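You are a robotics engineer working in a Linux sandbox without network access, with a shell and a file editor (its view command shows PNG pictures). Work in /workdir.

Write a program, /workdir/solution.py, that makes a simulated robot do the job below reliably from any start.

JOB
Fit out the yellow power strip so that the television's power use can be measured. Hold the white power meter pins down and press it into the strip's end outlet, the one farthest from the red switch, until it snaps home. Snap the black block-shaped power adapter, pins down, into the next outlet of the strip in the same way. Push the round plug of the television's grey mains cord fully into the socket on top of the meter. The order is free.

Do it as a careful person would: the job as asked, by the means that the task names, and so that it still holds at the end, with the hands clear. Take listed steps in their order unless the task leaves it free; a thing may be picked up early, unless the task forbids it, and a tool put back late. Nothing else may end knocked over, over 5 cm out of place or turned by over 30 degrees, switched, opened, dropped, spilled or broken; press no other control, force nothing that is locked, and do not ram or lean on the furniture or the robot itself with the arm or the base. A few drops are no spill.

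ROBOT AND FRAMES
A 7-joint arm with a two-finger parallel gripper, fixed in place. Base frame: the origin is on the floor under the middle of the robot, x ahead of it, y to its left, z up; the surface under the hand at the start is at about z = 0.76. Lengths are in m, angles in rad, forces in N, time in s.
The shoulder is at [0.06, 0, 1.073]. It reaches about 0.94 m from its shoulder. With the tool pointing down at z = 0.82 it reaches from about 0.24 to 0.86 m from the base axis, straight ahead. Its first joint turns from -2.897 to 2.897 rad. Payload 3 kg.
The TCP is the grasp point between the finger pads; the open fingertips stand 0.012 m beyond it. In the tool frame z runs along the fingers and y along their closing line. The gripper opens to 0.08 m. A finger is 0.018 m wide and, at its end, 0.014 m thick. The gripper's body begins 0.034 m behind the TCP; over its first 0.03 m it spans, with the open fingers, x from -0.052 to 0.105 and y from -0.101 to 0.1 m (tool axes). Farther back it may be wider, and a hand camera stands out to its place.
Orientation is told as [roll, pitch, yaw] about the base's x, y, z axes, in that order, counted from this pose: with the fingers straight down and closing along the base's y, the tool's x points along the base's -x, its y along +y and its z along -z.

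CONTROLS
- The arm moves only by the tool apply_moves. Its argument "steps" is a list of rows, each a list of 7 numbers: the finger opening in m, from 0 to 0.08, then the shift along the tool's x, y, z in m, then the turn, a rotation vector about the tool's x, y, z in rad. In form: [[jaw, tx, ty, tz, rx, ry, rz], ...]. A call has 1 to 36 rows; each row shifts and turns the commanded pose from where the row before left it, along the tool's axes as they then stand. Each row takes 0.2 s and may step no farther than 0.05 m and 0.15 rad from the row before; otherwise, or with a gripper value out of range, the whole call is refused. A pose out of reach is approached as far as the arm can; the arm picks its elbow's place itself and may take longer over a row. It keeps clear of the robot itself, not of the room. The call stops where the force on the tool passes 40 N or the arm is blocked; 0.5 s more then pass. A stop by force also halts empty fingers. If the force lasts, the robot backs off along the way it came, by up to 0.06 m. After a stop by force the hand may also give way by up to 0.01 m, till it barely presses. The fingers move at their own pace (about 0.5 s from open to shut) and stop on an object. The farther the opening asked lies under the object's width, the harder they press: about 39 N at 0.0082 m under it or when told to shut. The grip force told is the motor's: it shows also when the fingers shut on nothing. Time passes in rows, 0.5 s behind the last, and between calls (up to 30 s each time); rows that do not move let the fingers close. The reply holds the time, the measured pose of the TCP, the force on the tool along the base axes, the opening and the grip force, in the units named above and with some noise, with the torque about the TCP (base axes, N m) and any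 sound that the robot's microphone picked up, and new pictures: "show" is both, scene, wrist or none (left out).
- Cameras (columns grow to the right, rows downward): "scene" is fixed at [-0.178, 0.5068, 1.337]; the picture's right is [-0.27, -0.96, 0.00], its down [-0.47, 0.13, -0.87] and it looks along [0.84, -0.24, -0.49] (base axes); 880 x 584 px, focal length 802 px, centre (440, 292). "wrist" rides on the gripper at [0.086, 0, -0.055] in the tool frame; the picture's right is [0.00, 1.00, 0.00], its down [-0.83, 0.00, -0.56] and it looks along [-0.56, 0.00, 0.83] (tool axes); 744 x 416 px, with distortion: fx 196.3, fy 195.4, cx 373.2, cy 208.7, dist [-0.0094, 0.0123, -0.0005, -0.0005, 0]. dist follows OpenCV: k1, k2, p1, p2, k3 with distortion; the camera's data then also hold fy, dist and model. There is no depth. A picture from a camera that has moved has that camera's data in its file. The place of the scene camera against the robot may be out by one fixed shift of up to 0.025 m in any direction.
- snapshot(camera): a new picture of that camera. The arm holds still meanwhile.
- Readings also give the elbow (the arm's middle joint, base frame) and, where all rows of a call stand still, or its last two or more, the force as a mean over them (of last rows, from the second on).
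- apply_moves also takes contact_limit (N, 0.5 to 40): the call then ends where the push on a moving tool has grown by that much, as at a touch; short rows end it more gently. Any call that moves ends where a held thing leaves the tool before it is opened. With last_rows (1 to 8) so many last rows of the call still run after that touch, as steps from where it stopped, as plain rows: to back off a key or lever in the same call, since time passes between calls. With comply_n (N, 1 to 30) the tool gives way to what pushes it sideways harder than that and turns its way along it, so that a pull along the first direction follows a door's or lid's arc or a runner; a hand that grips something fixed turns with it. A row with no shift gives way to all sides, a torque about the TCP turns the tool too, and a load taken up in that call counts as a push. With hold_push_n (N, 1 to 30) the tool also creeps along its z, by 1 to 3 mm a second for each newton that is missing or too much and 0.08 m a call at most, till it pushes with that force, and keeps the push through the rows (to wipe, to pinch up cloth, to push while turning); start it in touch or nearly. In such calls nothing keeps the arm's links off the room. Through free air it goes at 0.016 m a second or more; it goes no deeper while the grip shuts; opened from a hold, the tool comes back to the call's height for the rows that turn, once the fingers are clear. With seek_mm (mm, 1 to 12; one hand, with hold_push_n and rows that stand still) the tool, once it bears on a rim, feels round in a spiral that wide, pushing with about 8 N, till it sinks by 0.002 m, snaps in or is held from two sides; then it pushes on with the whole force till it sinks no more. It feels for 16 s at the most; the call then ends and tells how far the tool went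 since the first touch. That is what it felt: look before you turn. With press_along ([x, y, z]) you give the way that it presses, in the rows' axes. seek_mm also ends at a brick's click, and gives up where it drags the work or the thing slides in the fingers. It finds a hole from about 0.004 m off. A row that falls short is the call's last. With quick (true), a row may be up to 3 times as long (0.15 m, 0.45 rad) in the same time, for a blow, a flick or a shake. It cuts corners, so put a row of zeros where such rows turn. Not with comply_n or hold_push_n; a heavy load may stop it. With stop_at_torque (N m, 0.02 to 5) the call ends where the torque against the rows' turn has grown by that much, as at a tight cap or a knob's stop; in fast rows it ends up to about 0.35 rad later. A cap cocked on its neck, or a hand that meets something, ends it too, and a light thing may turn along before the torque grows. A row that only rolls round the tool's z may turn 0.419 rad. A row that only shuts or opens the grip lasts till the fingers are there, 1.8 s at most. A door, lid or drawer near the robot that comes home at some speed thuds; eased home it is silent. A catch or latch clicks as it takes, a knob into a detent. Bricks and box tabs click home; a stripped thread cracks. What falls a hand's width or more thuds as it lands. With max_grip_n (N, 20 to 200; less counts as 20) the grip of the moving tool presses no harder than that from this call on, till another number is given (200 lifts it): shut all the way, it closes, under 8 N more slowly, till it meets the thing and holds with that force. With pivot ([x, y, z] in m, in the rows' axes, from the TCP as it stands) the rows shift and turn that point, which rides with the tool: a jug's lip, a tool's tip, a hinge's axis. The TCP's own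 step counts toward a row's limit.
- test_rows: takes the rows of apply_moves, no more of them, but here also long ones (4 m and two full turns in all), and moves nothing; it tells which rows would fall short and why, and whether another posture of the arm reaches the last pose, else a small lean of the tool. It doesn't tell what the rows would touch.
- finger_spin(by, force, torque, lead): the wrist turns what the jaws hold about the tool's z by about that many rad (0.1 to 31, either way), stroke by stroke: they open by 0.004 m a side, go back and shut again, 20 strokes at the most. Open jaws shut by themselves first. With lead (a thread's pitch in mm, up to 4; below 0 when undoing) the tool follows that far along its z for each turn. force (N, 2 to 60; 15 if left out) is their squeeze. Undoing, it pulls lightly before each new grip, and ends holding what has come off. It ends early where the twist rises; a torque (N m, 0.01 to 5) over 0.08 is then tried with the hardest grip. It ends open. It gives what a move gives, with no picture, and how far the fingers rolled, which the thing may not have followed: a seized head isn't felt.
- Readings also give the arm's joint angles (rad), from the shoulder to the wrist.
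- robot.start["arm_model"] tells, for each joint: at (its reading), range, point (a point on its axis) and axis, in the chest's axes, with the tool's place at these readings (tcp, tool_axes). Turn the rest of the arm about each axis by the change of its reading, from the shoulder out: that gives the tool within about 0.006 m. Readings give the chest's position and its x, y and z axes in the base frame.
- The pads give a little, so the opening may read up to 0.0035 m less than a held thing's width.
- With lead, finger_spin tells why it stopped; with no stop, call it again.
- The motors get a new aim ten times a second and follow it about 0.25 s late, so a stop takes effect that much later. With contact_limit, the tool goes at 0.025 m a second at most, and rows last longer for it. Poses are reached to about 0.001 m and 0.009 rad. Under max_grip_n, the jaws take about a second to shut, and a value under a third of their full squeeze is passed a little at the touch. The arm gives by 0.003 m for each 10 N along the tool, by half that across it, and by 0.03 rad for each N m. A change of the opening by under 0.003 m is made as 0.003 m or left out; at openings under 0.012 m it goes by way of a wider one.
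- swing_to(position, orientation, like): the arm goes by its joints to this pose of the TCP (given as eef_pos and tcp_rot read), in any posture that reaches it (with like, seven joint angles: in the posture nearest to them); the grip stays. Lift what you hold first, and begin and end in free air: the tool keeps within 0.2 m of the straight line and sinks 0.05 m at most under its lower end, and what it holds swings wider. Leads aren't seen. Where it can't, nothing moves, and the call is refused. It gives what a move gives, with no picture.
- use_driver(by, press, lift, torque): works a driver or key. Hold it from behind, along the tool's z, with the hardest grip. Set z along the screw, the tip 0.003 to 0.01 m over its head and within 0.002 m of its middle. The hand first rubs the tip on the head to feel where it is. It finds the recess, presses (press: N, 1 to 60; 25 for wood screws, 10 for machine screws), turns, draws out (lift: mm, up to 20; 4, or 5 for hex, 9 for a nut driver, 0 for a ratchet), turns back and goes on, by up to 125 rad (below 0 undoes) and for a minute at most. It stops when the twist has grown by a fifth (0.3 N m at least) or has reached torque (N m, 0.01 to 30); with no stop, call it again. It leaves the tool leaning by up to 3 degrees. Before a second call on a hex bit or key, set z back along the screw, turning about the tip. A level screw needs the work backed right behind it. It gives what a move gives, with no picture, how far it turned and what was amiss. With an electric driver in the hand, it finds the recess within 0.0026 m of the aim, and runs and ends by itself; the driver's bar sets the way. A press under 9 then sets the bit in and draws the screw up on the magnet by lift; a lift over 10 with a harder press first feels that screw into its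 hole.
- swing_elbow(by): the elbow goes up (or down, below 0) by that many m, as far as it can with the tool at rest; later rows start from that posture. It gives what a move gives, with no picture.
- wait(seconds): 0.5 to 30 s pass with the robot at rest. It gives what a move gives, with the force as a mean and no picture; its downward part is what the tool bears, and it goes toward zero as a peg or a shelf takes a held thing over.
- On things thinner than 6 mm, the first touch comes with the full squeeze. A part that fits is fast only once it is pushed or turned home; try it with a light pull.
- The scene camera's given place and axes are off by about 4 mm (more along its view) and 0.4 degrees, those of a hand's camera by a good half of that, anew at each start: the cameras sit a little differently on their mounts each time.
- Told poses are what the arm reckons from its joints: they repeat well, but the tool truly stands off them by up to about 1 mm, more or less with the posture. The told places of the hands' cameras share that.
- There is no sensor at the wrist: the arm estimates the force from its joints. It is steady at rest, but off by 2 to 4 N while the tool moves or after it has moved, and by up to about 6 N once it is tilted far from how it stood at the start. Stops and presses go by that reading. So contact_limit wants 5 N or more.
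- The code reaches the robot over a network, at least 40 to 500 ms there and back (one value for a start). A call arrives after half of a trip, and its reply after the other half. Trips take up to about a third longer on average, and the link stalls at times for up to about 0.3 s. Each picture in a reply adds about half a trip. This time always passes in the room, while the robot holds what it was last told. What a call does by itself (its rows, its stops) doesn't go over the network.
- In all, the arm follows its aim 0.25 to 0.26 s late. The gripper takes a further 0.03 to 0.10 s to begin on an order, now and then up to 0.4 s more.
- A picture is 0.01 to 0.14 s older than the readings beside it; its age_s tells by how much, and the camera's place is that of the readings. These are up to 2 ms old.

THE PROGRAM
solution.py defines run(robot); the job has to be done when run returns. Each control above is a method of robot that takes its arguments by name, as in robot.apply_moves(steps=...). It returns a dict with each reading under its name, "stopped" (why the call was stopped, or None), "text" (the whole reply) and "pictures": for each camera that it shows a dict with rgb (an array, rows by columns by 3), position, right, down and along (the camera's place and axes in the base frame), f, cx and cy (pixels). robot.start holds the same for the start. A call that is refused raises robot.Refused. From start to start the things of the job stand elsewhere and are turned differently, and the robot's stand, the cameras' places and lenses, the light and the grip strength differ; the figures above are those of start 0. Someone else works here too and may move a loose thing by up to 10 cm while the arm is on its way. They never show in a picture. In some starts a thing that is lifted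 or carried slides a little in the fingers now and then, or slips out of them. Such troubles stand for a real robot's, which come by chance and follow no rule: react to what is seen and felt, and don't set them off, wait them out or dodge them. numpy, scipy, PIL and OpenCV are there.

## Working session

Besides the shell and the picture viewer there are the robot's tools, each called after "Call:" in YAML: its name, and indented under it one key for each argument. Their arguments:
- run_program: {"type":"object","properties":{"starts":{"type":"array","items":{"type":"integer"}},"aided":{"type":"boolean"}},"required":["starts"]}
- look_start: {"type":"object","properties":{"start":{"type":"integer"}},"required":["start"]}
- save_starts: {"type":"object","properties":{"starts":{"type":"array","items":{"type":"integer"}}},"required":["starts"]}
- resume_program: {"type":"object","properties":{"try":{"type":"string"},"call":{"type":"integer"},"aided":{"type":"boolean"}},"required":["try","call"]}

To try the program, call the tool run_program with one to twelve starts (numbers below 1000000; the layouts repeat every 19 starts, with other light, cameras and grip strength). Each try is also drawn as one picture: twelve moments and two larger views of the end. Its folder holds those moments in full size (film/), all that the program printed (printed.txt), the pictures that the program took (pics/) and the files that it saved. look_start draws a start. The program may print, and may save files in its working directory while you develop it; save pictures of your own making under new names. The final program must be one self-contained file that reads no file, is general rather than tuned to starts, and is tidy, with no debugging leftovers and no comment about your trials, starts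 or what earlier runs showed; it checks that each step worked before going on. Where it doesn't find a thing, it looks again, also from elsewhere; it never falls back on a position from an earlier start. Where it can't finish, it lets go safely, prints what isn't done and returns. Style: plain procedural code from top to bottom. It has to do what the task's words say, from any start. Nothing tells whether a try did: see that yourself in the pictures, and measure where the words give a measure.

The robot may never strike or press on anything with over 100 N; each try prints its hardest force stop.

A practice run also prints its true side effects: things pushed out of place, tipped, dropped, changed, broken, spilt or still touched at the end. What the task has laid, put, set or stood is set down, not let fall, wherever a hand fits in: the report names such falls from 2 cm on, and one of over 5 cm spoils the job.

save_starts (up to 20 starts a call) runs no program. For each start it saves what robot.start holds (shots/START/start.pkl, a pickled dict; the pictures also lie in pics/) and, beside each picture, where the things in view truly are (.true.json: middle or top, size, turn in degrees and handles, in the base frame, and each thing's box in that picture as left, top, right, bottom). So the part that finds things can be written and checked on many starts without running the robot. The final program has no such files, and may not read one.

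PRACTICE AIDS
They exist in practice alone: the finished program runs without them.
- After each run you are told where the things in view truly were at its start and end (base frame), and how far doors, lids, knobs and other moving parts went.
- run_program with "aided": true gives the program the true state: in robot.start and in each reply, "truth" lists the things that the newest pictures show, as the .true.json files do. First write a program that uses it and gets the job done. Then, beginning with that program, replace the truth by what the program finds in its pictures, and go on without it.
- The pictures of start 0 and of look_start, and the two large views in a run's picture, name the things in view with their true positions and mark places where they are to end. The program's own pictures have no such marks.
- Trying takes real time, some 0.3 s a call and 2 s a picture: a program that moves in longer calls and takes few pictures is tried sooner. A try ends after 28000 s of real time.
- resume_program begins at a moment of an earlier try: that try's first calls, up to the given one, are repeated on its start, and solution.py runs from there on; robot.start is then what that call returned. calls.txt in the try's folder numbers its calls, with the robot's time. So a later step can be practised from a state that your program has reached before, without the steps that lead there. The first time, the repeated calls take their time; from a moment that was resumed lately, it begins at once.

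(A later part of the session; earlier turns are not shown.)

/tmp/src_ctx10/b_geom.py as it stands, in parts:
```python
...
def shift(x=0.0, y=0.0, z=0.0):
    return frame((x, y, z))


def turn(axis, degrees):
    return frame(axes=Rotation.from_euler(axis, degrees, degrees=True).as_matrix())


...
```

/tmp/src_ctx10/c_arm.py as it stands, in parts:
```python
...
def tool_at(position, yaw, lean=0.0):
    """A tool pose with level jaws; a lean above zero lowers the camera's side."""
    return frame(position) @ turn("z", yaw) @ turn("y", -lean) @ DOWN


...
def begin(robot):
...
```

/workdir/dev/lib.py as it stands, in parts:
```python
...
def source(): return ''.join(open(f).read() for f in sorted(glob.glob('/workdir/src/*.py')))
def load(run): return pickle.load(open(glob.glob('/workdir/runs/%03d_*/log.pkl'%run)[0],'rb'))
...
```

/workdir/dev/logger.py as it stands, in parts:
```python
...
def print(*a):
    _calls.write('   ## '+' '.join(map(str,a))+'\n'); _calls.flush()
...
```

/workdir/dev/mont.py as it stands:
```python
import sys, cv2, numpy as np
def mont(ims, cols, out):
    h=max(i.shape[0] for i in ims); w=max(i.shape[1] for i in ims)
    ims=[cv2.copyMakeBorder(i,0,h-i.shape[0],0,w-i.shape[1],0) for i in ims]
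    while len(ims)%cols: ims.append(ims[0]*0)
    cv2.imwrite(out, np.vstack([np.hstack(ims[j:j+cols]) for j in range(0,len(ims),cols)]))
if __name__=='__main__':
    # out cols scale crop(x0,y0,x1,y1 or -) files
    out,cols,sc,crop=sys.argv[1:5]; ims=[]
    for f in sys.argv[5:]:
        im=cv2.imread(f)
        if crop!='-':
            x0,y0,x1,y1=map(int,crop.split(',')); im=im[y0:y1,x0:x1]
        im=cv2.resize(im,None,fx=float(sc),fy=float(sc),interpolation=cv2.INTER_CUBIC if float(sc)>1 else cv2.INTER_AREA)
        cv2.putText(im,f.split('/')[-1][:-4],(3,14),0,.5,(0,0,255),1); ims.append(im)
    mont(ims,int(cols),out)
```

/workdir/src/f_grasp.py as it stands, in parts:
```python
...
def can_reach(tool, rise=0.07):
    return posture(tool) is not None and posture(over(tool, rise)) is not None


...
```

```bash
cd /workdir; cat dev/pr.sh dev/seg.sh dev/t68.py dev/replay.py dev/t66.py dev/logger.py; ls runs | tail -30; grep -v "^held\|^depth\|^unmoved\|^in socket" runs/059_start3013/printed.txt | cut -c1-160 | head -120
```

```text
#!/bin/bash
# printed lines of a run, compact
for d in /workdir/runs/$1_start${2:-*}; do echo "=== $(basename $d)"; grep -h '##\|left the tool\|stopped in.*passed' $d/moves.txt | sed 's/   ## //; s/  */ /g; s/\[ /[/g; s/^\([0-9]* [a-z_<]*\).*\(stopped.\{40\}\).*/\1 \2/' | grep -v "${3:-^$}" | cut -c1-200; done
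#!/bin/bash
# seg.sh run start from to
awk -v a=$3 -v b=$4 '/^[0-9]/{c=$1} c>=a && c<=b' /workdir/runs/$1_start$2/moves.txt | sed 's/ q\[[^]]*\]//; s/<advance<plug_in//; s/contact_limit/cl/' | grep -v '^[0-9]* look<' | cut -c1-${5:-165}
from lib import *
run,s,name=int(sys.argv[1]),int(sys.argv[2]),sys.argv[3]
L=pickle.load(open('/workdir/runs/%03d_start%d/log.pkl'%(run,s),'rb')); last=None
for i,(w,k,r) in enumerate(L):
    for x in r.get('truth') or []:
        if x['name']==name:
            c=np.array(x['centre'])
            if last is None or np.linalg.norm(c-last)>0.0025: print(i,w[:60],r['time_s'],c,x.get('yaw'),x.get('tilt')); last=c
from lib import *
import cv2
class Stop(BaseException): pass
class Fake:
    class Refused(Exception): pass
    def __init__(s,L): s.L=L; s.i=0; s.start=L[0][2]
    def _n(s,**k):
        s.i+=1
        if s.i>=len(s.L): raise Stop
        return s.L[s.i][2]
    apply_moves=swing_to=_n
def replay(run,start,hook,upto,patch=''):
    """replay with the run's own solution; stop on entering function hook after call index upto; gives globals and args"""
    d=glob.glob('/workdir/runs/%03d_start%d'%(run,start))[0]; src=open(d+"/solution.py").read().split("# ---- development harness")[0]
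    G={'print':lambda *a:None}; exec(src,G); G.setdefault("set_printoptions",None); F=Fake(pickle.load(open(d+'/log.pkl','rb'))); f=G[hook]; box=[]
    def g(*a,**k):
        if F.i>=upto: box.append(a); raise Stop
        return f(*a,**k)
    G[hook]=g
    try: G['run'](F)
    except Stop: pass
    G[hook]=f; G['print']=print
    return G,box[0] if box else None,F
from replay import *
G,a,F=replay(56,2017,'turn_over',10)
_p=print; st=G['state']; exec(source()); print=lambda *a:None
for k,v in vars(st).items(): setattr(state,k,v)
state.home=[ADAPTER,METER]; pose=a[1]; sock=a[2]; ims=[]
pose = frame(pose[:3, 3]) @ turn("z", heading(pose[:3, 2])) @ turn("y", tilt_of(pose))
_p(pose[:3,3],pose[:3,2],F.i)
for state.barred in (False,True):
    survey(PLUG); state.swivel=1.3
    ims.append(cv2.resize(np.uint8(state.skyline[60:140,60:140]/.13*255),None,fx=6,fy=6,interpolation=0))
    for name,gs in (('neck',neck_grips(pose)),('turn',turning_grips(PLUG))):
        u=list(islice(usable_grips(PLUG,pose,gs),50))
        _p(state.barred,name,len(u),[(round(c),w.width,round(lean_and_yaw(pose@w.tool)[1]),round(tilt_of(pose@w.tool@DOWN)),int(hand_crowding(pose@w.tool,w.opening,PLUG))) for w,c in u[:8]])
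    _p(choose_grip(PLUG,pose,sock) is not None)
ims+= [cv2.resize(np.uint8(np.clip(v.rgb[:, 160:576],0,255))[...,::-1],(480,480)) for v in list(state.views)[-10:-6]]
ims=[i if i.ndim==3 else np.dstack([i]*3) for i in ims]
cv2.imwrite('/workdir/v/a.png',np.vstack([np.hstack(ims[:3]),np.hstack(ims[3:])]))

# ---- development harness
import pickle as _pickle, time as _time, traceback as _tb
class _Log:
    def __init__(s, robot):
        s.r=robot; s.start=robot.start; s.Refused=robot.Refused; s.log=[('start',{},robot.start)]
    def __getattr__(s,name):
        f=getattr(s.r,name)
        def call(**kw):
            if len(s.log)>globals().get("_CAP",1100): raise SystemError('dev cap')
            r=f(**kw); who='<'.join(x.name for x in _tb.extract_stack()[-2:-8:-1] if x.name not in('send','rest','run','_run','<module>','<lambda>'))
            s.log.append((who,kw,r))
            if 'eef_pos' in r:
                opts={k:v for k,v in kw.items() if k not in('steps','position','orientation','like','press_along')}
                _calls.write('%d %s %s n%d | t%.0f p%s r%s F%s op%s q%s %s %s\n'%(len(s.log)-1,who,opts,len(kw.get('steps',[])),r['time_s'],r['eef_pos'],np.round(np.degrees(r['tcp_rot']),1),r['force'],r['opening'],np.round(r['joint angles'],2),r['stopped'] or '',r.get('heard','')))
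                _calls.flush()
            return r
        return call
def _truth(name):
    for _,_,r in state.robot.log[::-1]:
        for x in r.get('truth') or []:
            if x['name']==name: return x
import builtins as _b
def print(*a):
    _calls.write('   ## '+' '.join(map(str,a))+'\n'); _calls.flush()
def _spy(name):
    f=globals()[name]
    def g(*a,**k):
        r=f(*a,**k); t=_truth('television plug'); l=state.load
        if t and r is not None and (name=='find_twist' or l and l.thing is PLUG):
            p=r if name=='find_twist' else hand()@l.held
            print('  truth plug: dyaw %.0f tilt %s/%.0f d'%(wrap(heading(p[:3,0])-t['yaw']),t.get('tilt'),tilt_of(p)),np.round((place(p,[0,0,.017])-t['centre'])*1e3))
        return r
    globals()[name]=g
_spy('find_twist'); _spy('measure_held')
_mh=measure_held
def measure_held(view):
    w,k,r=state.robot.log[-1]; l=state.load
    state.robot.log[-1]=('held '+w,dict(k,before=l.held.copy(),mount=state.mount.copy(),thing=l.thing.name,width=l.way.width),r)
    return _mh(view)
_run=run
def run(robot):
    global _calls
    np.set_printoptions(precision=4,suppress=True,linewidth=170)
    _calls=open('moves.txt','w'); L=_Log(robot)
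    try: _run(L)
    except Exception:
        print(_tb.format_exc()); _b.print('CRASH',_tb.format_exc()[-300:])
    finally: _pickle.dump(L.log,open('log.pkl','wb'))
_is=inspect_strip
def inspect_strip(pose):
    p=_is(pose); old=state.places.get(STRIP.name)
    if p is None or old is None or gap(p,old)[0]>0.003: print('STRIP',p is not None and (np.round(p[:2,3],3),round(heading(p[:3,0]),1)))
    return p
054_start2006
054_start2013
054_start2017
055_start2017
056_start2017
057_start2017
058_start3000
058_start3001
058_start3002
058_start3003
058_start3004
058_start3005
058_start3006
058_start3007
058_start3008
058_start3009
058_start3010
058_start3011
059_start3008
059_start3012
059_start3013
059_start3014
059_start3015
059_start3016
059_start3017
059_start3018
059_start3019
059_start3020
059_start3021
059_start3022
```

```bash
cd /workdir; for s in 3013 3015; do dev/pr.sh 059 $s '^depth\|^unmoved\|^in socket\|^signs\|^socket\|^still' | head -60 | cut -c1-150; done
```

```text
=== 059_start3013
STRIP (array([0.6 , 0.501]), np.float64(-32.8))
inspect adapter 0.83 [0.378 0.506 0.799] 1 -0.0
take adapter yaw 45.0 lean 1 theta 0 crowd 0
transport [0, 10, 13, 13, 23, 27, 31]
held 0.97 [-22.3 -0.7 -16.8 -0.3 25.7 -0.5]
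Starting afresh: the adapter has swung in the fingers.
transport [5, 10, 10, 10, 10, 10, 10, 11, 11]
held 0.97 [-0.2 0.2 -0.1 -0.1 -0.3 0.1]
inspect adapter 0.76 [0.457 0.468 0.784] 93 -0.001
inspect adapter 0.75 [0.457 0.47 0.784] 90 -0.0
turn over 601 91 -> 0 [0.446 0.487 0.761] lean 56
take adapter yaw 136.0 lean 34 theta 56 crowd 26
Starting afresh: the hand met something on its way to the adapter.
inspect adapter 0.78 [0.458 0.471 0.784] 91 -0.0
turn over 776 91 -> 90 [0.448 0.489 0.761] lean 11
take adapter yaw 136.0 lean 10 theta 101 crowd 0
transport [0, 10, 15, 15]
held 0.99 [0.9 -0.4 0. 0. -2.2 -0.2]
inspect adapter 0.76 [0.449 0.489 0.784] 91 -0.001
turn over 465 91 -> 0 [0.449 0.486 0.761] lean 56
take adapter yaw 137.0 lean 35 theta 56 crowd 18
Starting afresh: the hand met something on its way to the adapter.
inspect adapter 0.74 [0.45 0.49 0.783] 90 -0.001
turn over 936 91 -> 0 [0.44 0.492 0.761] lean 56
take adapter yaw 137.0 lean 34 theta 56 crowd 15
Starting afresh: the hand met something on its way to the adapter.
inspect power meter 1.0 [0.408 0.361 0.792] 165 -0.002
take power meter yaw 128.0 lean 15 theta 0 crowd 0
transport [-2, 11, 14, 14, 14, 23, 50, 52, 54, 48, 38, 27]
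held 0.95 [-0.3 -0.4 0.2 -0.1 1.3 -0.1]
transport [27, 24, 47, 50, 52, 54, 64, 65, 67]
held 0.93 [-0.2 0. 0. -0.2 0.4 -0.1]
transport [67, 61, 62, 62, 63, 61]
held 0.95 [0.1 0.2 -0.1 -0.2 -0.2 -0. ]
transport [61, 64, 64, 57]
held 0.95 [-0.3 -0. 0. 0. 0.1 -0. ]
held 0.93 [0.1 0.1 -0.2 0. -0. -0. ]
touch 16.7
seek [-8.3 -1.9 16.5 0.1 0.1 0.2] 
transport [45, 55, 57]
held 0.95 [0. -0.2 0.3 -0. -0.5 0. ]
held 0.9 [-0.2 0.1 -0.2 0. 0.3 -0. ]
touch 16.8
seek [-1.2 0.8 2.4 -0.6 1.7 0.3] it sank and bears again, or is held from t
press 32 snap 1.0 [0.4, 0.2, 4.2]
inspect television plug 0.8 [0.497 0.233 0.786] 1 0.0
twist 7 0.65 2.92 0.75 yaw -107
 truth plug: dyaw -2 tilt 0/0 d [-0. 1. -0.]
take television plug yaw 43.0 lean 0 theta 0 crowd 0
transport [0, 10, 11, 13, 13, 13, 13, 13, 13, 13, 13, 13]
held 0.87 [-0.1 -0.1 -0.1 0.9 -1.2 -0. ]
 truth plug: dyaw -2 tilt 0/2 d [-1. 0. 0.]
transport [11, 9, 12, 14, 14, 14, 14, 14, 14, 14, 14, 17]
held 0.87 [-0. -0. -0.1 -0.6 -0. 0.4]
 truth plug: dyaw -1 tilt 1/1 d [-1. 1. 0.]
transport [18, 10, 14, 64, 80]
held 0.72 [-0. -0. -0.1 0.3 1.2 -0.4]
 truth plug: dyaw -1 tilt 1/1 d [-1. 0. 0.]
transport [79, 86, 87, 89]
=== 059_start3015
STRIP (array([0.601, 0.501]), np.float64(-32.8))
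inspect adapter 0.87 [0.379 0.507 0.799] 1 -0.0
take adapter yaw 45.0 lean 1 theta 0 crowd 0
transport [0, 10, 13, 13, 13, 24, 28]
held 0.62 [-10.1 0.2 -27.3 0.4 17.5 0.7]
Starting afresh: the adapter has swung in the fingers.
transport [0, 10, 11, 11, 12, 12, 12]
held 0.63 [-0.2 0.1 -0.3 0.4 -1.5 0.4]
inspect adapter 0.79 [0.45 0.469 0.784] 92 -0.001
inspect adapter 0.81 [0.45 0.47 0.784] 90 0.0
turn over 588 90 -> 0 [0.447 0.489 0.761] lean 56
take adapter yaw 132.0 lean 34 theta 56 crowd 26
Starting afresh: the hand met something on its way to the adapter.
inspect adapter 0.8 [0.452 0.472 0.784] 90 0.0
turn over 785 90 -> 90 [0.453 0.485 0.761] lean 11
take adapter yaw 132.0 lean 11 theta 101 crowd 0
transport [0, 10, 12, 12, 12, 12, 12]
held 0.99 [0.3 0.3 -0.1 0.2 -1.9 -0.2]
inspect adapter 0.74 [0.454 0.486 0.784] 91 -0.001
turn over 429 91 -> 0 [0.435 0.495 0.761] lean 56
take adapter yaw 149.0 lean 35 theta 56 crowd 15
Starting afresh: the hand met something on its way to the adapter.
inspect adapter 0.69 [0.456 0.487 0.784] 90 -0.0
turn over 775 90 -> 90 [0.442 0.491 0.761] lean 11
take adapter yaw 149.0 lean 11 theta 101 crowd 0
transport [0, 10, 12, 12, 12, 12]
held 1.0 [0.5 0.3 -0.2 0.1 -1.8 -0. ]
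inspect power meter 0.98 [0.409 0.361 0.792] 165 -0.003
take power meter yaw 128.0 lean 15 theta 0 crowd 0
transport [-2, 11, 14, 19, 21, 24, 50, 52, 54, 53, 42, 21]
held 0.86 [-0.2 0.9 0.6 -0.2 1.8 0.5]
transport [21, 18, 27, 29, 32, 28, 30, 54]
held 0.96 [0. -0.1 0.2 -0.1 0.4 -0. ]
transport [55, 58, 59, 60]
held 0.96 [-0.2 -0.1 -0.1 -0.1 -0.1 0. ]
transport [60, 61, 62, 60]
held 0.96 [0.1 0.2 0.3 -0.1 -0. 0. ]
transport [61, 64, 64, 57]
held 0.96 [-0.3 -0.2 -0.4 0.2 -0.3 -0.2]
held 0.96 [0.1 0.2 0.2 0.1 0.1 -0. ]
touch 9.3
press 32 snap 0.9 [-7.8, -7.8, 26.7]
inspect television plug 0.84 [0.539 0.296 0.783] 57 0.002
twist 2 0.64 10.91 3.05 yaw 168
 truth plug: dyaw 3 tilt 56/57 d [1. 1. 0.]
take television plug yaw -171.0 lean 57 theta 0 crowd 0
transport [0, 13, 13, 12, 12, 12, 11, 11, 11, 10, 10, 10]
held 0.87 [0. 0.1 0.1 -0. 0.4 0. ]
 truth plug: dyaw 1 tilt 45/46 d [1. 0. -0.]
transport [10, 10, 10, 10, 10, 10, 10, 10, 10, 10, 10, 10]
held 0.91 [0.1 0. 0.2 -0.4 1.2 0.1]
 truth plug: dyaw 2 tilt 35/37 d [1. 1. -0.]
transport [10, 10, 10, 10, 10, 10, 10, 10, 10, 10, 10, 10]
held 0.76 [0. -0.1 0.1 -0.1 1.2 0.2]
 truth plug: dyaw 3 tilt 25/28 d [0. 1. -0.]
transport [10, 10, 10, 10, 10, 10, 10, 11, 13, 14, 14, 14]
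held 0.83 [-0. -0. -0. 0.8 1.7 -0.2]
 truth plug: dyaw 1 tilt 16/19 d [1. 1. 0.]
transport [15, 10, 11, 14, 14, 14, 14, 14, 14, 14, 14, 21]
```

View /workdir/start0/pics/000_scene.png

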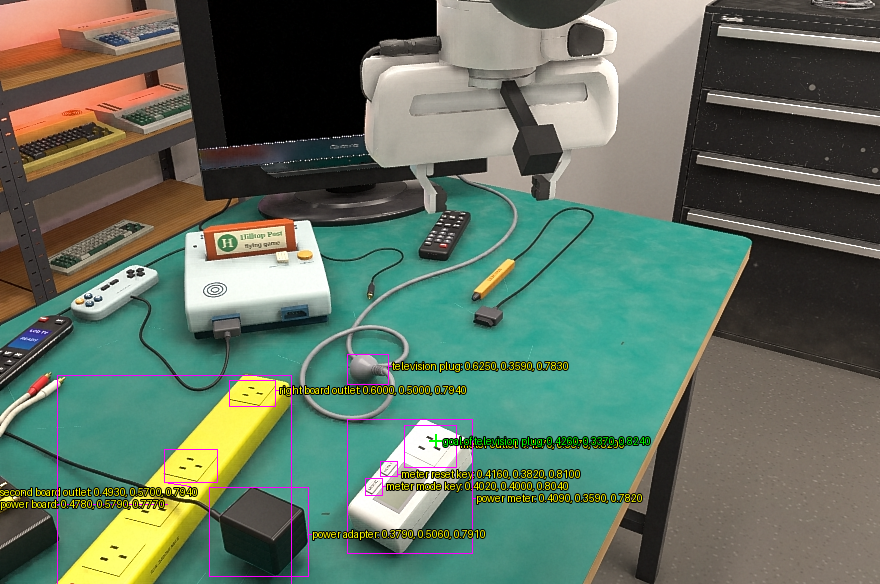

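```bash
cd /workdir; diff <(cat /tmp/src_ctx9/*.py) <(cat src/*.py) | head -150; cat > dev/t71.py <<'E'
import glob,re,os
for d in sorted(glob.glob('/workdir/runs/0[3-9]*_start*')):
    f=d+'/moves.txt'
    if not os.path.exists(f): continue
    L=[l.strip() for l in open(f) if '##' in l or 'left the tool' in l]
    cur=None; out=[]; hit=False
    for l in L:
        if '## take' in l: cur=l.split()[2]
        if cur=='adapter':
            m=re.match(r'## held ([\d.]+) \[(.*)\]',l)
            if m:
                v=[float(x) for x in m.group(2).split()]
                if max(abs(x) for x in v)>5 or float(m.group(1))<0.5: out.append('H%s(%.0f,%.0f,%.0f°)'%(m.group(1),v[0],v[2],v[4])); hit=True
            elif 'left the tool' in l: out.append('SLIP'); hit=True
            elif 'afresh' in l: out.append('!'+l[24:50]); hit=True
            elif '## take' in l: out.append('take'+l.split()[6]+'/'+l.split()[8])
            elif '## press' in l: out.append('snap' if 'snap' in l else 'press')
            elif 'inspect adapter' in l: out.append('i'+l.split()[-2])
    if hit: print(os.path.basename(d),' '.join(out)[:260])
E
python3 dev/t71.py
```

```text
163a164
> ELBOW_UP, ELBOW_ASIDE = 0.1, 1.3  # how far the third joint may turn, in rad
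256a258,261
> def has_snapped():
>     return state.task in state.snapped
> 
> 
316c321
<     state.blocked, state.remedy, state.swivel = [], None, 0.1
---
>     state.blocked, state.barred, state.remedy, state.swivel = [], False, None, ELBOW_UP
699c704
<     The plug's cord may hide much of its outline; then it counts that the socket's slots are covered.
---
>     The plug's cord may hide much of its outline; then it counts that it has snapped and covers the slots.
703,705c708,711
<     if np.isinf(depth_in(socket, pose)) or share < 0.3:
<         return None
<     return pose if share > 0.5 or thing is PLUG and not slots_in(views, socket, SOCKETS[:1], 0.012, (0,)) else None
---
>     covered = thing is PLUG and share > 0.2 and not slots_in(views, socket, SOCKETS[:1], 0.012, (0,))
>     if covered and share < 0.65 and has_snapped() and np.isfinite(depth_in(socket, guess)):
>         return socket
>     return pose if np.isfinite(depth_in(socket, pose)) and share > (0.3 if covered else 0.5) else None
812c818
<     The thing itself is left out unless it is None.
---
>     The thing itself is left out unless it is None, and so are cords once they have barred every way to it.
819a826,827
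>     if state.barred:
>         seen = cv2.morphologyEx(seen, cv2.MORPH_OPEN, np.ones((7, 7)))
890c898,899
<         return [grip(tool_at((0, 0, 0.005), yaw, lean), 0.036)
---
>         return [grip(tool_at(point, yaw, lean), width, cost)
>                 for point, width, cost in (((0, 0, 0.005), 0.036, 0), (NECK, NECK_WIDTH, 300))
919,921c928,929
<     if thing is PLUG:
<         crowd += min(crowding(place(tool, LINE_OF_SIGHT), thing), 20)
<     return way.cost + 5 * crowd + lean ** 2 / 40 + 200 * abs(tool[2, 1]) + 500 * tried
---
>     hidden = min(crowding(place(tool, LINE_OF_SIGHT), thing), 20) if thing is PLUG else 0
>     return way.cost + 5 * (crowd + hidden) + crowd ** 2 / 4 + lean ** 2 / 40 + 200 * abs(tool[2, 1]) + 500 * tried
986c994
<     state.blocked.clear()
---
>     state.blocked, state.barred = [], False
1051,1052c1059,1061
<         measure_held(views[-1])
<         if gap(load.held, first)[1] > 15 and posture(pose @ inv(load.held)) is None:
---
>         if not measure_held(views[-1]) and load.thing is not PLUG:
>             raise Trouble(f"the {load.thing.name} cannot be made out in the fingers")
>         if gap(load.held, first)[1] > 15 and (load.thing is not PLUG or posture(pose @ inv(load.held)) is None):
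1081,1083c1090,1094
<     if share < 0.85:
<         starts = [turn("y", angle) @ shift(z=slide) @ before
<                   for slide in np.arange(0, 0.035, 0.008) for angle in (-40, -24, -10, 0, 10, 24, 40)]
---
>     if share < (0.85 if load.thing is PLUG else 0.7):
>         swings = [turn("y", angle) for angle in (-40, -24, -10, 0, 10, 24, 40)]
>         starts = [swing @ shift(z=slide) @ before for slide in np.arange(0, 0.035, 0.008) for swing in swings]
>         if load.thing is not PLUG:
>             starts += [shift(z=slide) @ swing @ before for slide in np.arange(0.016, 0.06, 0.008) for swing in swings]
1090c1101
<     return share > 0.35
---
>     return share > (0.2 if load.thing is PLUG else 0.35)
1140a1152,1157
> def spot_for(thing, pose):
>     """Where to set down a thing that had this pose; the adapter goes toward its socket, to keep its cord slack."""
>     middle, socket = place(pose, thing.anchor), state.places[STRIP.name] @ thing.seat
>     return free_spot((middle + socket[:3, 3]) / 2, 0.06) if thing is ADAPTER else free_spot(middle, 0.12)
> 
> 
1208,1213c1225,1226
<     """Set a thing that lies awkwardly down again where there is room, a step nearer to standing on its pins.
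< 
<     The adapter stays close to its socket, because its cord would drag other things along.
<     """
<     middle = place(pose, thing.anchor)
<     spot = free_spot((middle + socket[:3, 3]) / 2, 0.06) if thing is ADAPTER else free_spot(middle, 0.12)
---
>     """Set a thing that lies awkwardly down again where there is room, a step nearer to standing on its pins."""
>     spot = spot_for(thing, pose)
1230a1244
>         state.barred = True
1267c1281
<     """The plug's pose, turned about its axis to where its pins are."""
---
>     """The plug's pose, turned about its axis to where its pins are; None if they cannot be made out."""
1280,1281d1293
<     if share < 0.4 or lead < 0.2:
<         raise Trouble("the plug's pins cannot be made out")
1283c1295
<     return pose @ turn("z", best)
---
>     return pose @ turn("z", best) if share > 0.4 and lead > 0.2 else None
1320a1333
>     load.taken, load.way.tool = stand, inv(load.held)
1355,1358d1367
< def has_snapped():
<     return state.task in state.snapped
< 
< 
1385,1386c1394,1395
<         if height_over(socket) < -0.008:
<             raise Trouble("the socket is no longer where it was")
---
>         if height_over(socket) < -0.005:
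>             break
1404a1414,1415
>     if height_over(socket) < entered and norm(step_between(socket, hand() @ state.load.held)[:2]) > 0.005:
>         measure_held(look())
1434,1437c1445,1451
<     """Carry the held thing to the socket and press it in; the round plug may have twisted in the fingers."""
<     load, socket = state.load, approach(socket)
<     twists = (0, 8, -8, 16, -16, 24, -24, 32, -32) if load.thing is PLUG else (0, 0, 0)
<     for twist in np.diff(twists, prepend=0):
---
>     """Carry the held thing to the socket and press it in.
> 
>     The round plug may have twisted in the fingers, most likely the way that feeling round for the slots turns it.
>     """
>     load = state.load
>     for twist in np.diff((0, 8, 0, 20, -4, 32) if load.thing is PLUG else (0, 0, 0), prepend=0):
>         socket = approach(socket)
1446d1459
<         socket = approach(socket)
1451a1465,1476
> def return_pose():
>     """Where to put the held thing back: as it lay if the hand can do that, else with the hand as it was then."""
>     load = state.load
>     pose, tool = load.taken, load.taken @ inv(load.held)
>     if not can_reach(tool) or np.isinf(crowding(place(tool, BODY), load.thing)):
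>         pose = pose @ load.way.tool @ load.held
>         pose = shift(z=lowest(load.thing, load.taken) - lowest(load.thing, pose)) @ pose
>     if load.thing is ADAPTER:
>         pose = shift(*(spot_for(ADAPTER, load.taken) - place(pose, ADAPTER.anchor))[:2]) @ pose
>     return pose
> 
> 
1459,1461c1484
<                 as_taken = load.taken @ load.way.tool @ load.held
<                 as_taken = shift(z=lowest(load.thing, load.taken) - lowest(load.thing, as_taken)) @ as_taken
<                 set_down(load.taken if can_reach(load.taken @ inv(load.held)) else as_taken)
---
>                 set_down(return_pose())
1484a1508,1523
> def choose_plug_grip(pose, socket):
044_start133 take0/0 H0.84(-7,-13,1°) snap
046_start158 take1/0 H0.93(-4,-12,1°) snap
048_start1911 take0/0 H0.98(-4,-13,-0°) snap
048_start1918 take1/0 H0.73(8,-35,-60°) !adapter has swung in the f i34 take34/0 snap
058_start3005 take1/0 H0.95(-5,-15,7°) snap
058_start3008 take1/0 H0.13(0,-1,-9°) H0.03(-0,-0,16°) H0.06(0,-0,-8°) H0.04(0,-0,20°) !power strip is no longer w H0.07(0,-0,27°) H0.66(36,-26,-52°) i34 take34/0 snap
058_start3011 take0/0 H0.98(-20,-14,30°) !adapter has swung in the f i1 take1/0 press snap
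059_start3008 take1/0 H0.88(-1,-9,1°) snap
059_start3013 take1/0 H0.97(-22,-17,26°) !adapter has swung in the f i93 i90 take34/56 !hand met something on its  i91 take10/101 i91 take35/56 !hand met something on its  i90 take34/56 !hand met something on its  take11/101 i91 i91 take25/68 !hand met something on its  i89
059_start3015 take1/0 H0.62(-10,-27,18°) !adapter has swung in the f i92 i90 take34/56 !hand met something on its  i90 take11/101 i91 take35/56 !hand met something on its  i90 take11/101 take0/90 i90 take45/45 !hand met something on its  i90 take34/124 H0.49(-1,-2,23°) !ada
059_start3019 take0/0 H1.0(-8,-25,1°) SLIP !adapter is not between the i34 i34 take11/23 i87 i90 take1/90 i87 take3/90 i90 take45/45 !hand met something on its  take44/45 !hand met something on its  i90 take45/45 !hand met something on its  i89 i90 i90 take56/34 !hand met s
059_start3021 take1/0 SLIP !adapter is not between the i46 take28/18 SLIP !adapter is not between the i91 take57/34 i1 take1/0 snap
```

```bash
cd /workdir; sed "s/cur=='adapter'/cur=='power'/; s/inspect adapter/inspect power/; s/l.split()\[6\]+'\/'+l.split()\[8\]/l.split()[7]+'\/'+l.split()[9]/" dev/t71.py > dev/t72.py; python3 dev/t72.py; grep -H "afresh\|putting" runs/05[0-3]*/printed.txt | cut -c6-150; cat dev/lib.py; ls shots | head -30 | tr '\n' ' '
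```

```text
039_start125 take15/0 H0.89(-0,1,10°) snap
044_start138 take15/0 H0.97(2,-12,-6°) snap
045_start146 take15/0 H0.97(3,-12,1°) snap
046_start133 take15/0 H0.94(4,-12,-4°) snap
046_start158 take15/0 H0.92(3,-14,1°) snap
047_start1904 take15/0 H0.96(2,-15,1°) snap
048_start1910 take15/0 !hand met something on its  i15 take15/0 snap
048_start1916 take15/0 H0.97(2,-15,-0°) i15 take15/0 snap
049_start1916 take15/0 H0.97(0,-16,-0°) i15 take15/0 H0.86(8,-19,-5°) snap
052_start2010 take15/0 H0.96(3,-11,-4°) H0.77(-0,-6,-4°) snap
052_start2017 take15/0 H0.96(4,-13,-1°) snap
058_start3002 take15/0 H0.97(2,-12,-3°) snap
058_start3004 take15/0 H0.97(1,-15,0°) snap
059_start3016 take15/0 H0.88(6,-22,-9°) snap
059_start3019 take15/0 SLIP !power meter is not between i165 take15/0 SLIP !power meter is not between i15 take15/0 H0.99(4,-16,1°) snap
050_start2000/printed.txt:Starting afresh: the adapter has swung in the fingers.
051_start2010/printed.txt:Starting afresh: the adapter has swung in the fingers.
051_start2010/printed.txt:While putting it back: the adapter has swung in the fingers.
051_start2011/printed.txt:Starting afresh: the hand met something on its way to the television plug.
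051_start2017/printed.txt:Starting afresh: the pins of the television plug do not find the slots.
051_start2017/printed.txt:Starting afresh: the hand met something on its way to the television plug.
051_start2017/printed.txt:Starting afresh: the hand met something on its way to the television plug.
051_start2017/printed.txt:Starting afresh: the television plug is no longer where it was.
051_start2017/printed.txt:Starting afresh: the television plug is not between the fingers.
051_start2017/printed.txt:Starting afresh: the television plug is not between the fingers.
051_start2017/printed.txt:Starting afresh: the television plug was not found.
051_start2017/printed.txt:Starting afresh: the television plug was not found.
051_start2017/printed.txt:Starting afresh: the television plug was not found.
051_start2017/printed.txt:Starting afresh: the television plug was not found.
051_start2017/printed.txt:Starting afresh: the television plug was not found.
051_start2017/printed.txt:Starting afresh: the television plug was not found.
051_start2017/printed.txt:Starting afresh: the television plug was not found.
051_start2017/printed.txt:Starting afresh: the television plug was not found.
051_start2017/printed.txt:Starting afresh: the television plug was not found.
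051_start2018/printed.txt:Starting afresh: the power meter is not between the fingers.
import sys, pickle, glob, os, time
sys.path.insert(0,'/workdir/dev')
from mont import mont
import numpy as np
np.set_printoptions(precision=4, suppress=True, linewidth=170)
def source(): return ''.join(open(f).read() for f in sorted(glob.glob('/workdir/src/*.py')))
def load(run): return pickle.load(open(glob.glob('/workdir/runs/%03d_*/log.pkl'%run)[0],'rb'))
def logs(run):
    return {int(d.split('start')[1]):pickle.load(open(d+'/log.pkl','rb')) for d in sorted(glob.glob('/workdir/runs/%03d_*'%run)) if os.path.exists(d+'/log.pkl')}
def shots(L,tag=''): return [r for w,k,r in L if tag in w and 'wrist' in r.get('pictures',{})]
def truth(L,name):
    for _,_,r in L:
        for x in r.get('truth') or []:
            if x['name']==name: return x
0 1 10 1001 11 12 13 14 15 16 17 18 19 2 20 21 3 4 40 5 6 7 8 9 
```

```bash
cd /workdir; ls runs/059_start3021 runs/059_start3021/film | head -30; grep -il "fell\|dropped\|side effect" runs/*/*.txt | head; dev/seg.sh 059 3013 14 30 200; cd dev; python3 t68.py 59 3013 'power adapter' | head -12
```

```text
runs/059_start3021:
moves.txt
pics
printed.txt
solution.py
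runs/023_start6/moves.txt
runs/023_start7/moves.txt
runs/024_start6/moves.txt
runs/024_start8/moves.txt
14 move<travel<look<inspect_strip<inspect_strip {} n2 | t28 p[0.5058, 0.5644, 0.9597] r[ 0.1 15.2 78.3] F[0.7, -1.1, -0.3] op0.08  
15 travel<look<inspect_strip<inspect_strip<inspect<find {} n0 | t30 p[0.5899, 0.5104, 0.9597] r[  0.2 -20.2  50.5] F[0.0, -0.2, 0.9] op0.08  
16 move<travel<look<inspect_strip<inspect_strip {} n2 | t31 p[0.5911, 0.5111, 0.8957] r[ -0.1 -19.8  51.2] F[-0.2, -0.2, 1.2] op0.08  
18 move<travel<look<inspect_strip<inspect_strip {} n2 | t33 p[0.59, 0.5102, 0.9602] r[ -0.2 -19.7  51.2] F[0.0, 0.1, 0.3] op0.08  
19 travel<look<inspect_strip<inspect_strip<inspect<find {} n0 | t36 p[0.5567, 0.5326, 0.9601] r[  0.   -0.1 -36.4] F[1.1, -0.8, -0.3] op0.08  
20 move<travel<look<inspect_strip<inspect_strip {} n2 | t38 p[0.5564, 0.532, 0.8952] r[  0.   -0.1 -36.3] F[-0.3, 0.1, 1.7] op0.08  
   ## STRIP (array([0.6  , 0.501]), np.float64(-32.8))
22 move<travel<look<guesses_for<find {} n2 | t40 p[0.5562, 0.5316, 0.9599] r[  0.   -0.1 -36.3] F[0.1, -0.8, 0.7] op0.08  
23 travel<look<guesses_for<find {} n0 | t47 p[0.3994, 0.3334, 1.0801] r[  -0.1   25.2 -140.2] F[0.5, 0.3, 0.0] op0.08  
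25 travel<look<look_round<inspect<find<advance {} n0 | t51 p[0.3785, 0.5062, 0.9608] r[   0.2    0.  -146.7] F[0.3, -0.5, 0.8] op0.08  
26 move<travel<look<look_round<inspect {} n1 | t52 p[0.3785, 0.5072, 0.9246] r[   0.1    0.1 -146.6] F[-0.1, -1.1, 2.4] op0.08  
28 move<travel<look<look_round<inspect {} n1 | t54 p[0.3783, 0.5065, 0.9603] r[   0.1    0.1 -146.6] F[-0.3, -0.6, -0.1] op0.08  
29 travel<look<look_round<inspect<find<advance {} n0 | t58 p[0.3788, 0.5063, 0.961] r[ 0.  -0.2 93.3] F[1.5, -0.3, 0.7] op0.08  
30 move<travel<look<look_round<inspect {} n1 | t59 p[0.3787, 0.5069, 0.9248] r[ 0.1  0.2 93.3] F[1.2, -0.9, 0.7] op0.08  
0 start 0.0 [0.379 0.506 0.791] -45.0 0
49 transport<approach<insert<advance<plug_in 101.3 [0.419 0.523 0.797] -41.0 26
52 transport<set_down<put_back<plug_in 106.3 [0.416 0.506 0.802] -45.0 2
55 move<set_down<put_back<plug_in 110.9 [0.417 0.507 0.791] -45.0 2
57 set_jaw<let_go<put_back<plug_in 113.8 [0.42  0.5   0.791] -40.0 14
58 move<let_go<put_back<plug_in 115.4 [0.451 0.474 0.784] -43.0 90
114 move<take<turn_over<advance<plug_in 224.5 [0.453 0.476 0.784] -177.0 90
161 transport<set_down<turn_over<advance<plug_in 311.1 [0.442 0.493 0.799] -59.0 89
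163 move<carry<transport<set_down<turn_over 313.2 [0.442 0.492 0.795] 150.0 91
164 move<set_down<turn_over<advance<plug_in 315.4 [0.443 0.493 0.785] 152.0 91
253 move<take<turn_over<advance<plug_in 479.9 [0.446 0.495 0.784] -143.0 90
530 sweep<shove<turn_over<advance<plug_in 1067.3 [0.483 0.459 0.784] -142.0 90ls: cannot access 'runs/059_start3021/film': No such file or directory
```

```bash
cd /workdir/dev; cat > t73.py <<'E'
from lib import *
import json
_p=print; exec(source()); print=lambda *a:None
class R: pass
for s in range(19):
    st=pickle.load(open('/workdir/shots/%d/start.pkl'%s,'rb')); r=R(); r.start=st; begin(r)
    T=[]
    for f in glob.glob('/workdir/shots/%d/**/*.true.json'%s,recursive=True):
        j=json.load(open(f)); T+= j if isinstance(j,list) else j.get('things',[])
    o=[t for t in T if t['name']=='second board outlet'][0]; a=[t for t in T if t['name']=='power adapter']
    sock=shift(*o['centre'][:2],0.795)@turn('z',-33)
    row=[]
    for yaw in (180,0,90,-90):
        row.append(''.join('X' if can_reach(sock@shift(z=0.008)@tool_at((0,0,0.012),yaw,-lean),0.035) else '.' for lean in (0,20,35,45,56)))
    _p(s,np.round(o['centre'],3),a and np.round(a[0]['centre'],3),row)
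E
python3 t73.py
```

```text
0 [0.493 0.57  0.794] [0.379 0.506 0.791] ['XXXXX', 'XXXXX', 'XX...', 'XX.X.']
1 [0.493 0.57  0.794] [] ['XXXXX', 'XXXXX', 'XX...', 'XX.X.']
2 [0.564 0.57  0.794] [0.45  0.506 0.791] ['XXXXX', 'XXXX.', 'X....', 'XX.X.']
3 [0.493 0.57  0.794] [0.379 0.506 0.791] ['XXXXX', 'XXXXX', 'XX...', 'XX.X.']
4 [0.564 0.57  0.794] [0.45  0.506 0.791] ['XXXXX', 'XXXX.', 'X....', 'XX.X.']
5 [0.528 0.605 0.794] [] ['XXXXX', 'XXXX.', 'X....', 'XXXX.']
6 [0.457 0.535 0.794] [0.343 0.471 0.791] ['XXXXX', 'XXXXX', 'XXX..', 'XXXX.']
7 [0.493 0.57  0.794] [0.379 0.506 0.791] ['XXXXX', 'XXXXX', 'XX...', 'XX.X.']
8 [0.493 0.57  0.794] [] ['XXXXX', 'XXXXX', 'XX...', 'XX.X.']
9 [0.528 0.535 0.794] [] ['XXXXX', 'XXXXX', 'XX...', 'XX.X.']
10 [0.458 0.535 0.794] [0.344 0.471 0.791] ['XXXXX', 'XXXXX', 'XXX..', 'XXXX.']
11 [0.493 0.57  0.794] [0.379 0.506 0.791] ['XXXXX', 'XXXXX', 'XX...', 'XX.X.']
12 [0.493 0.57  0.794] [0.379 0.506 0.791] ['XXXXX', 'XXXXX', 'XX...', 'XX.X.']
13 [0.493 0.57  0.794] [0.379 0.506 0.791] ['XXXXX', 'XXXXX', 'XX...', 'XX.X.']
14 [0.528 0.605 0.794] [0.414 0.542 0.791] ['XXXXX', 'XXXX.', 'X....', 'XXXX.']
15 [0.493 0.499 0.794] [] ['XXXXX', 'XXXXX', 'XXX..', 'XXXX.']
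16 [0.493 0.499 0.794] [0.379 0.436 0.791] ['XXXXX', 'XXXXX', 'XXX..', 'XXXX.']
17 [0.493 0.499 0.794] [0.379 0.436 0.791] ['XXXXX', 'XXXXX', 'XXX..', 'XXXX.']
18 [0.493 0.641 0.794] [] ['XXXXX', 'XXXX.', 'X....', 'XXXX.']
```

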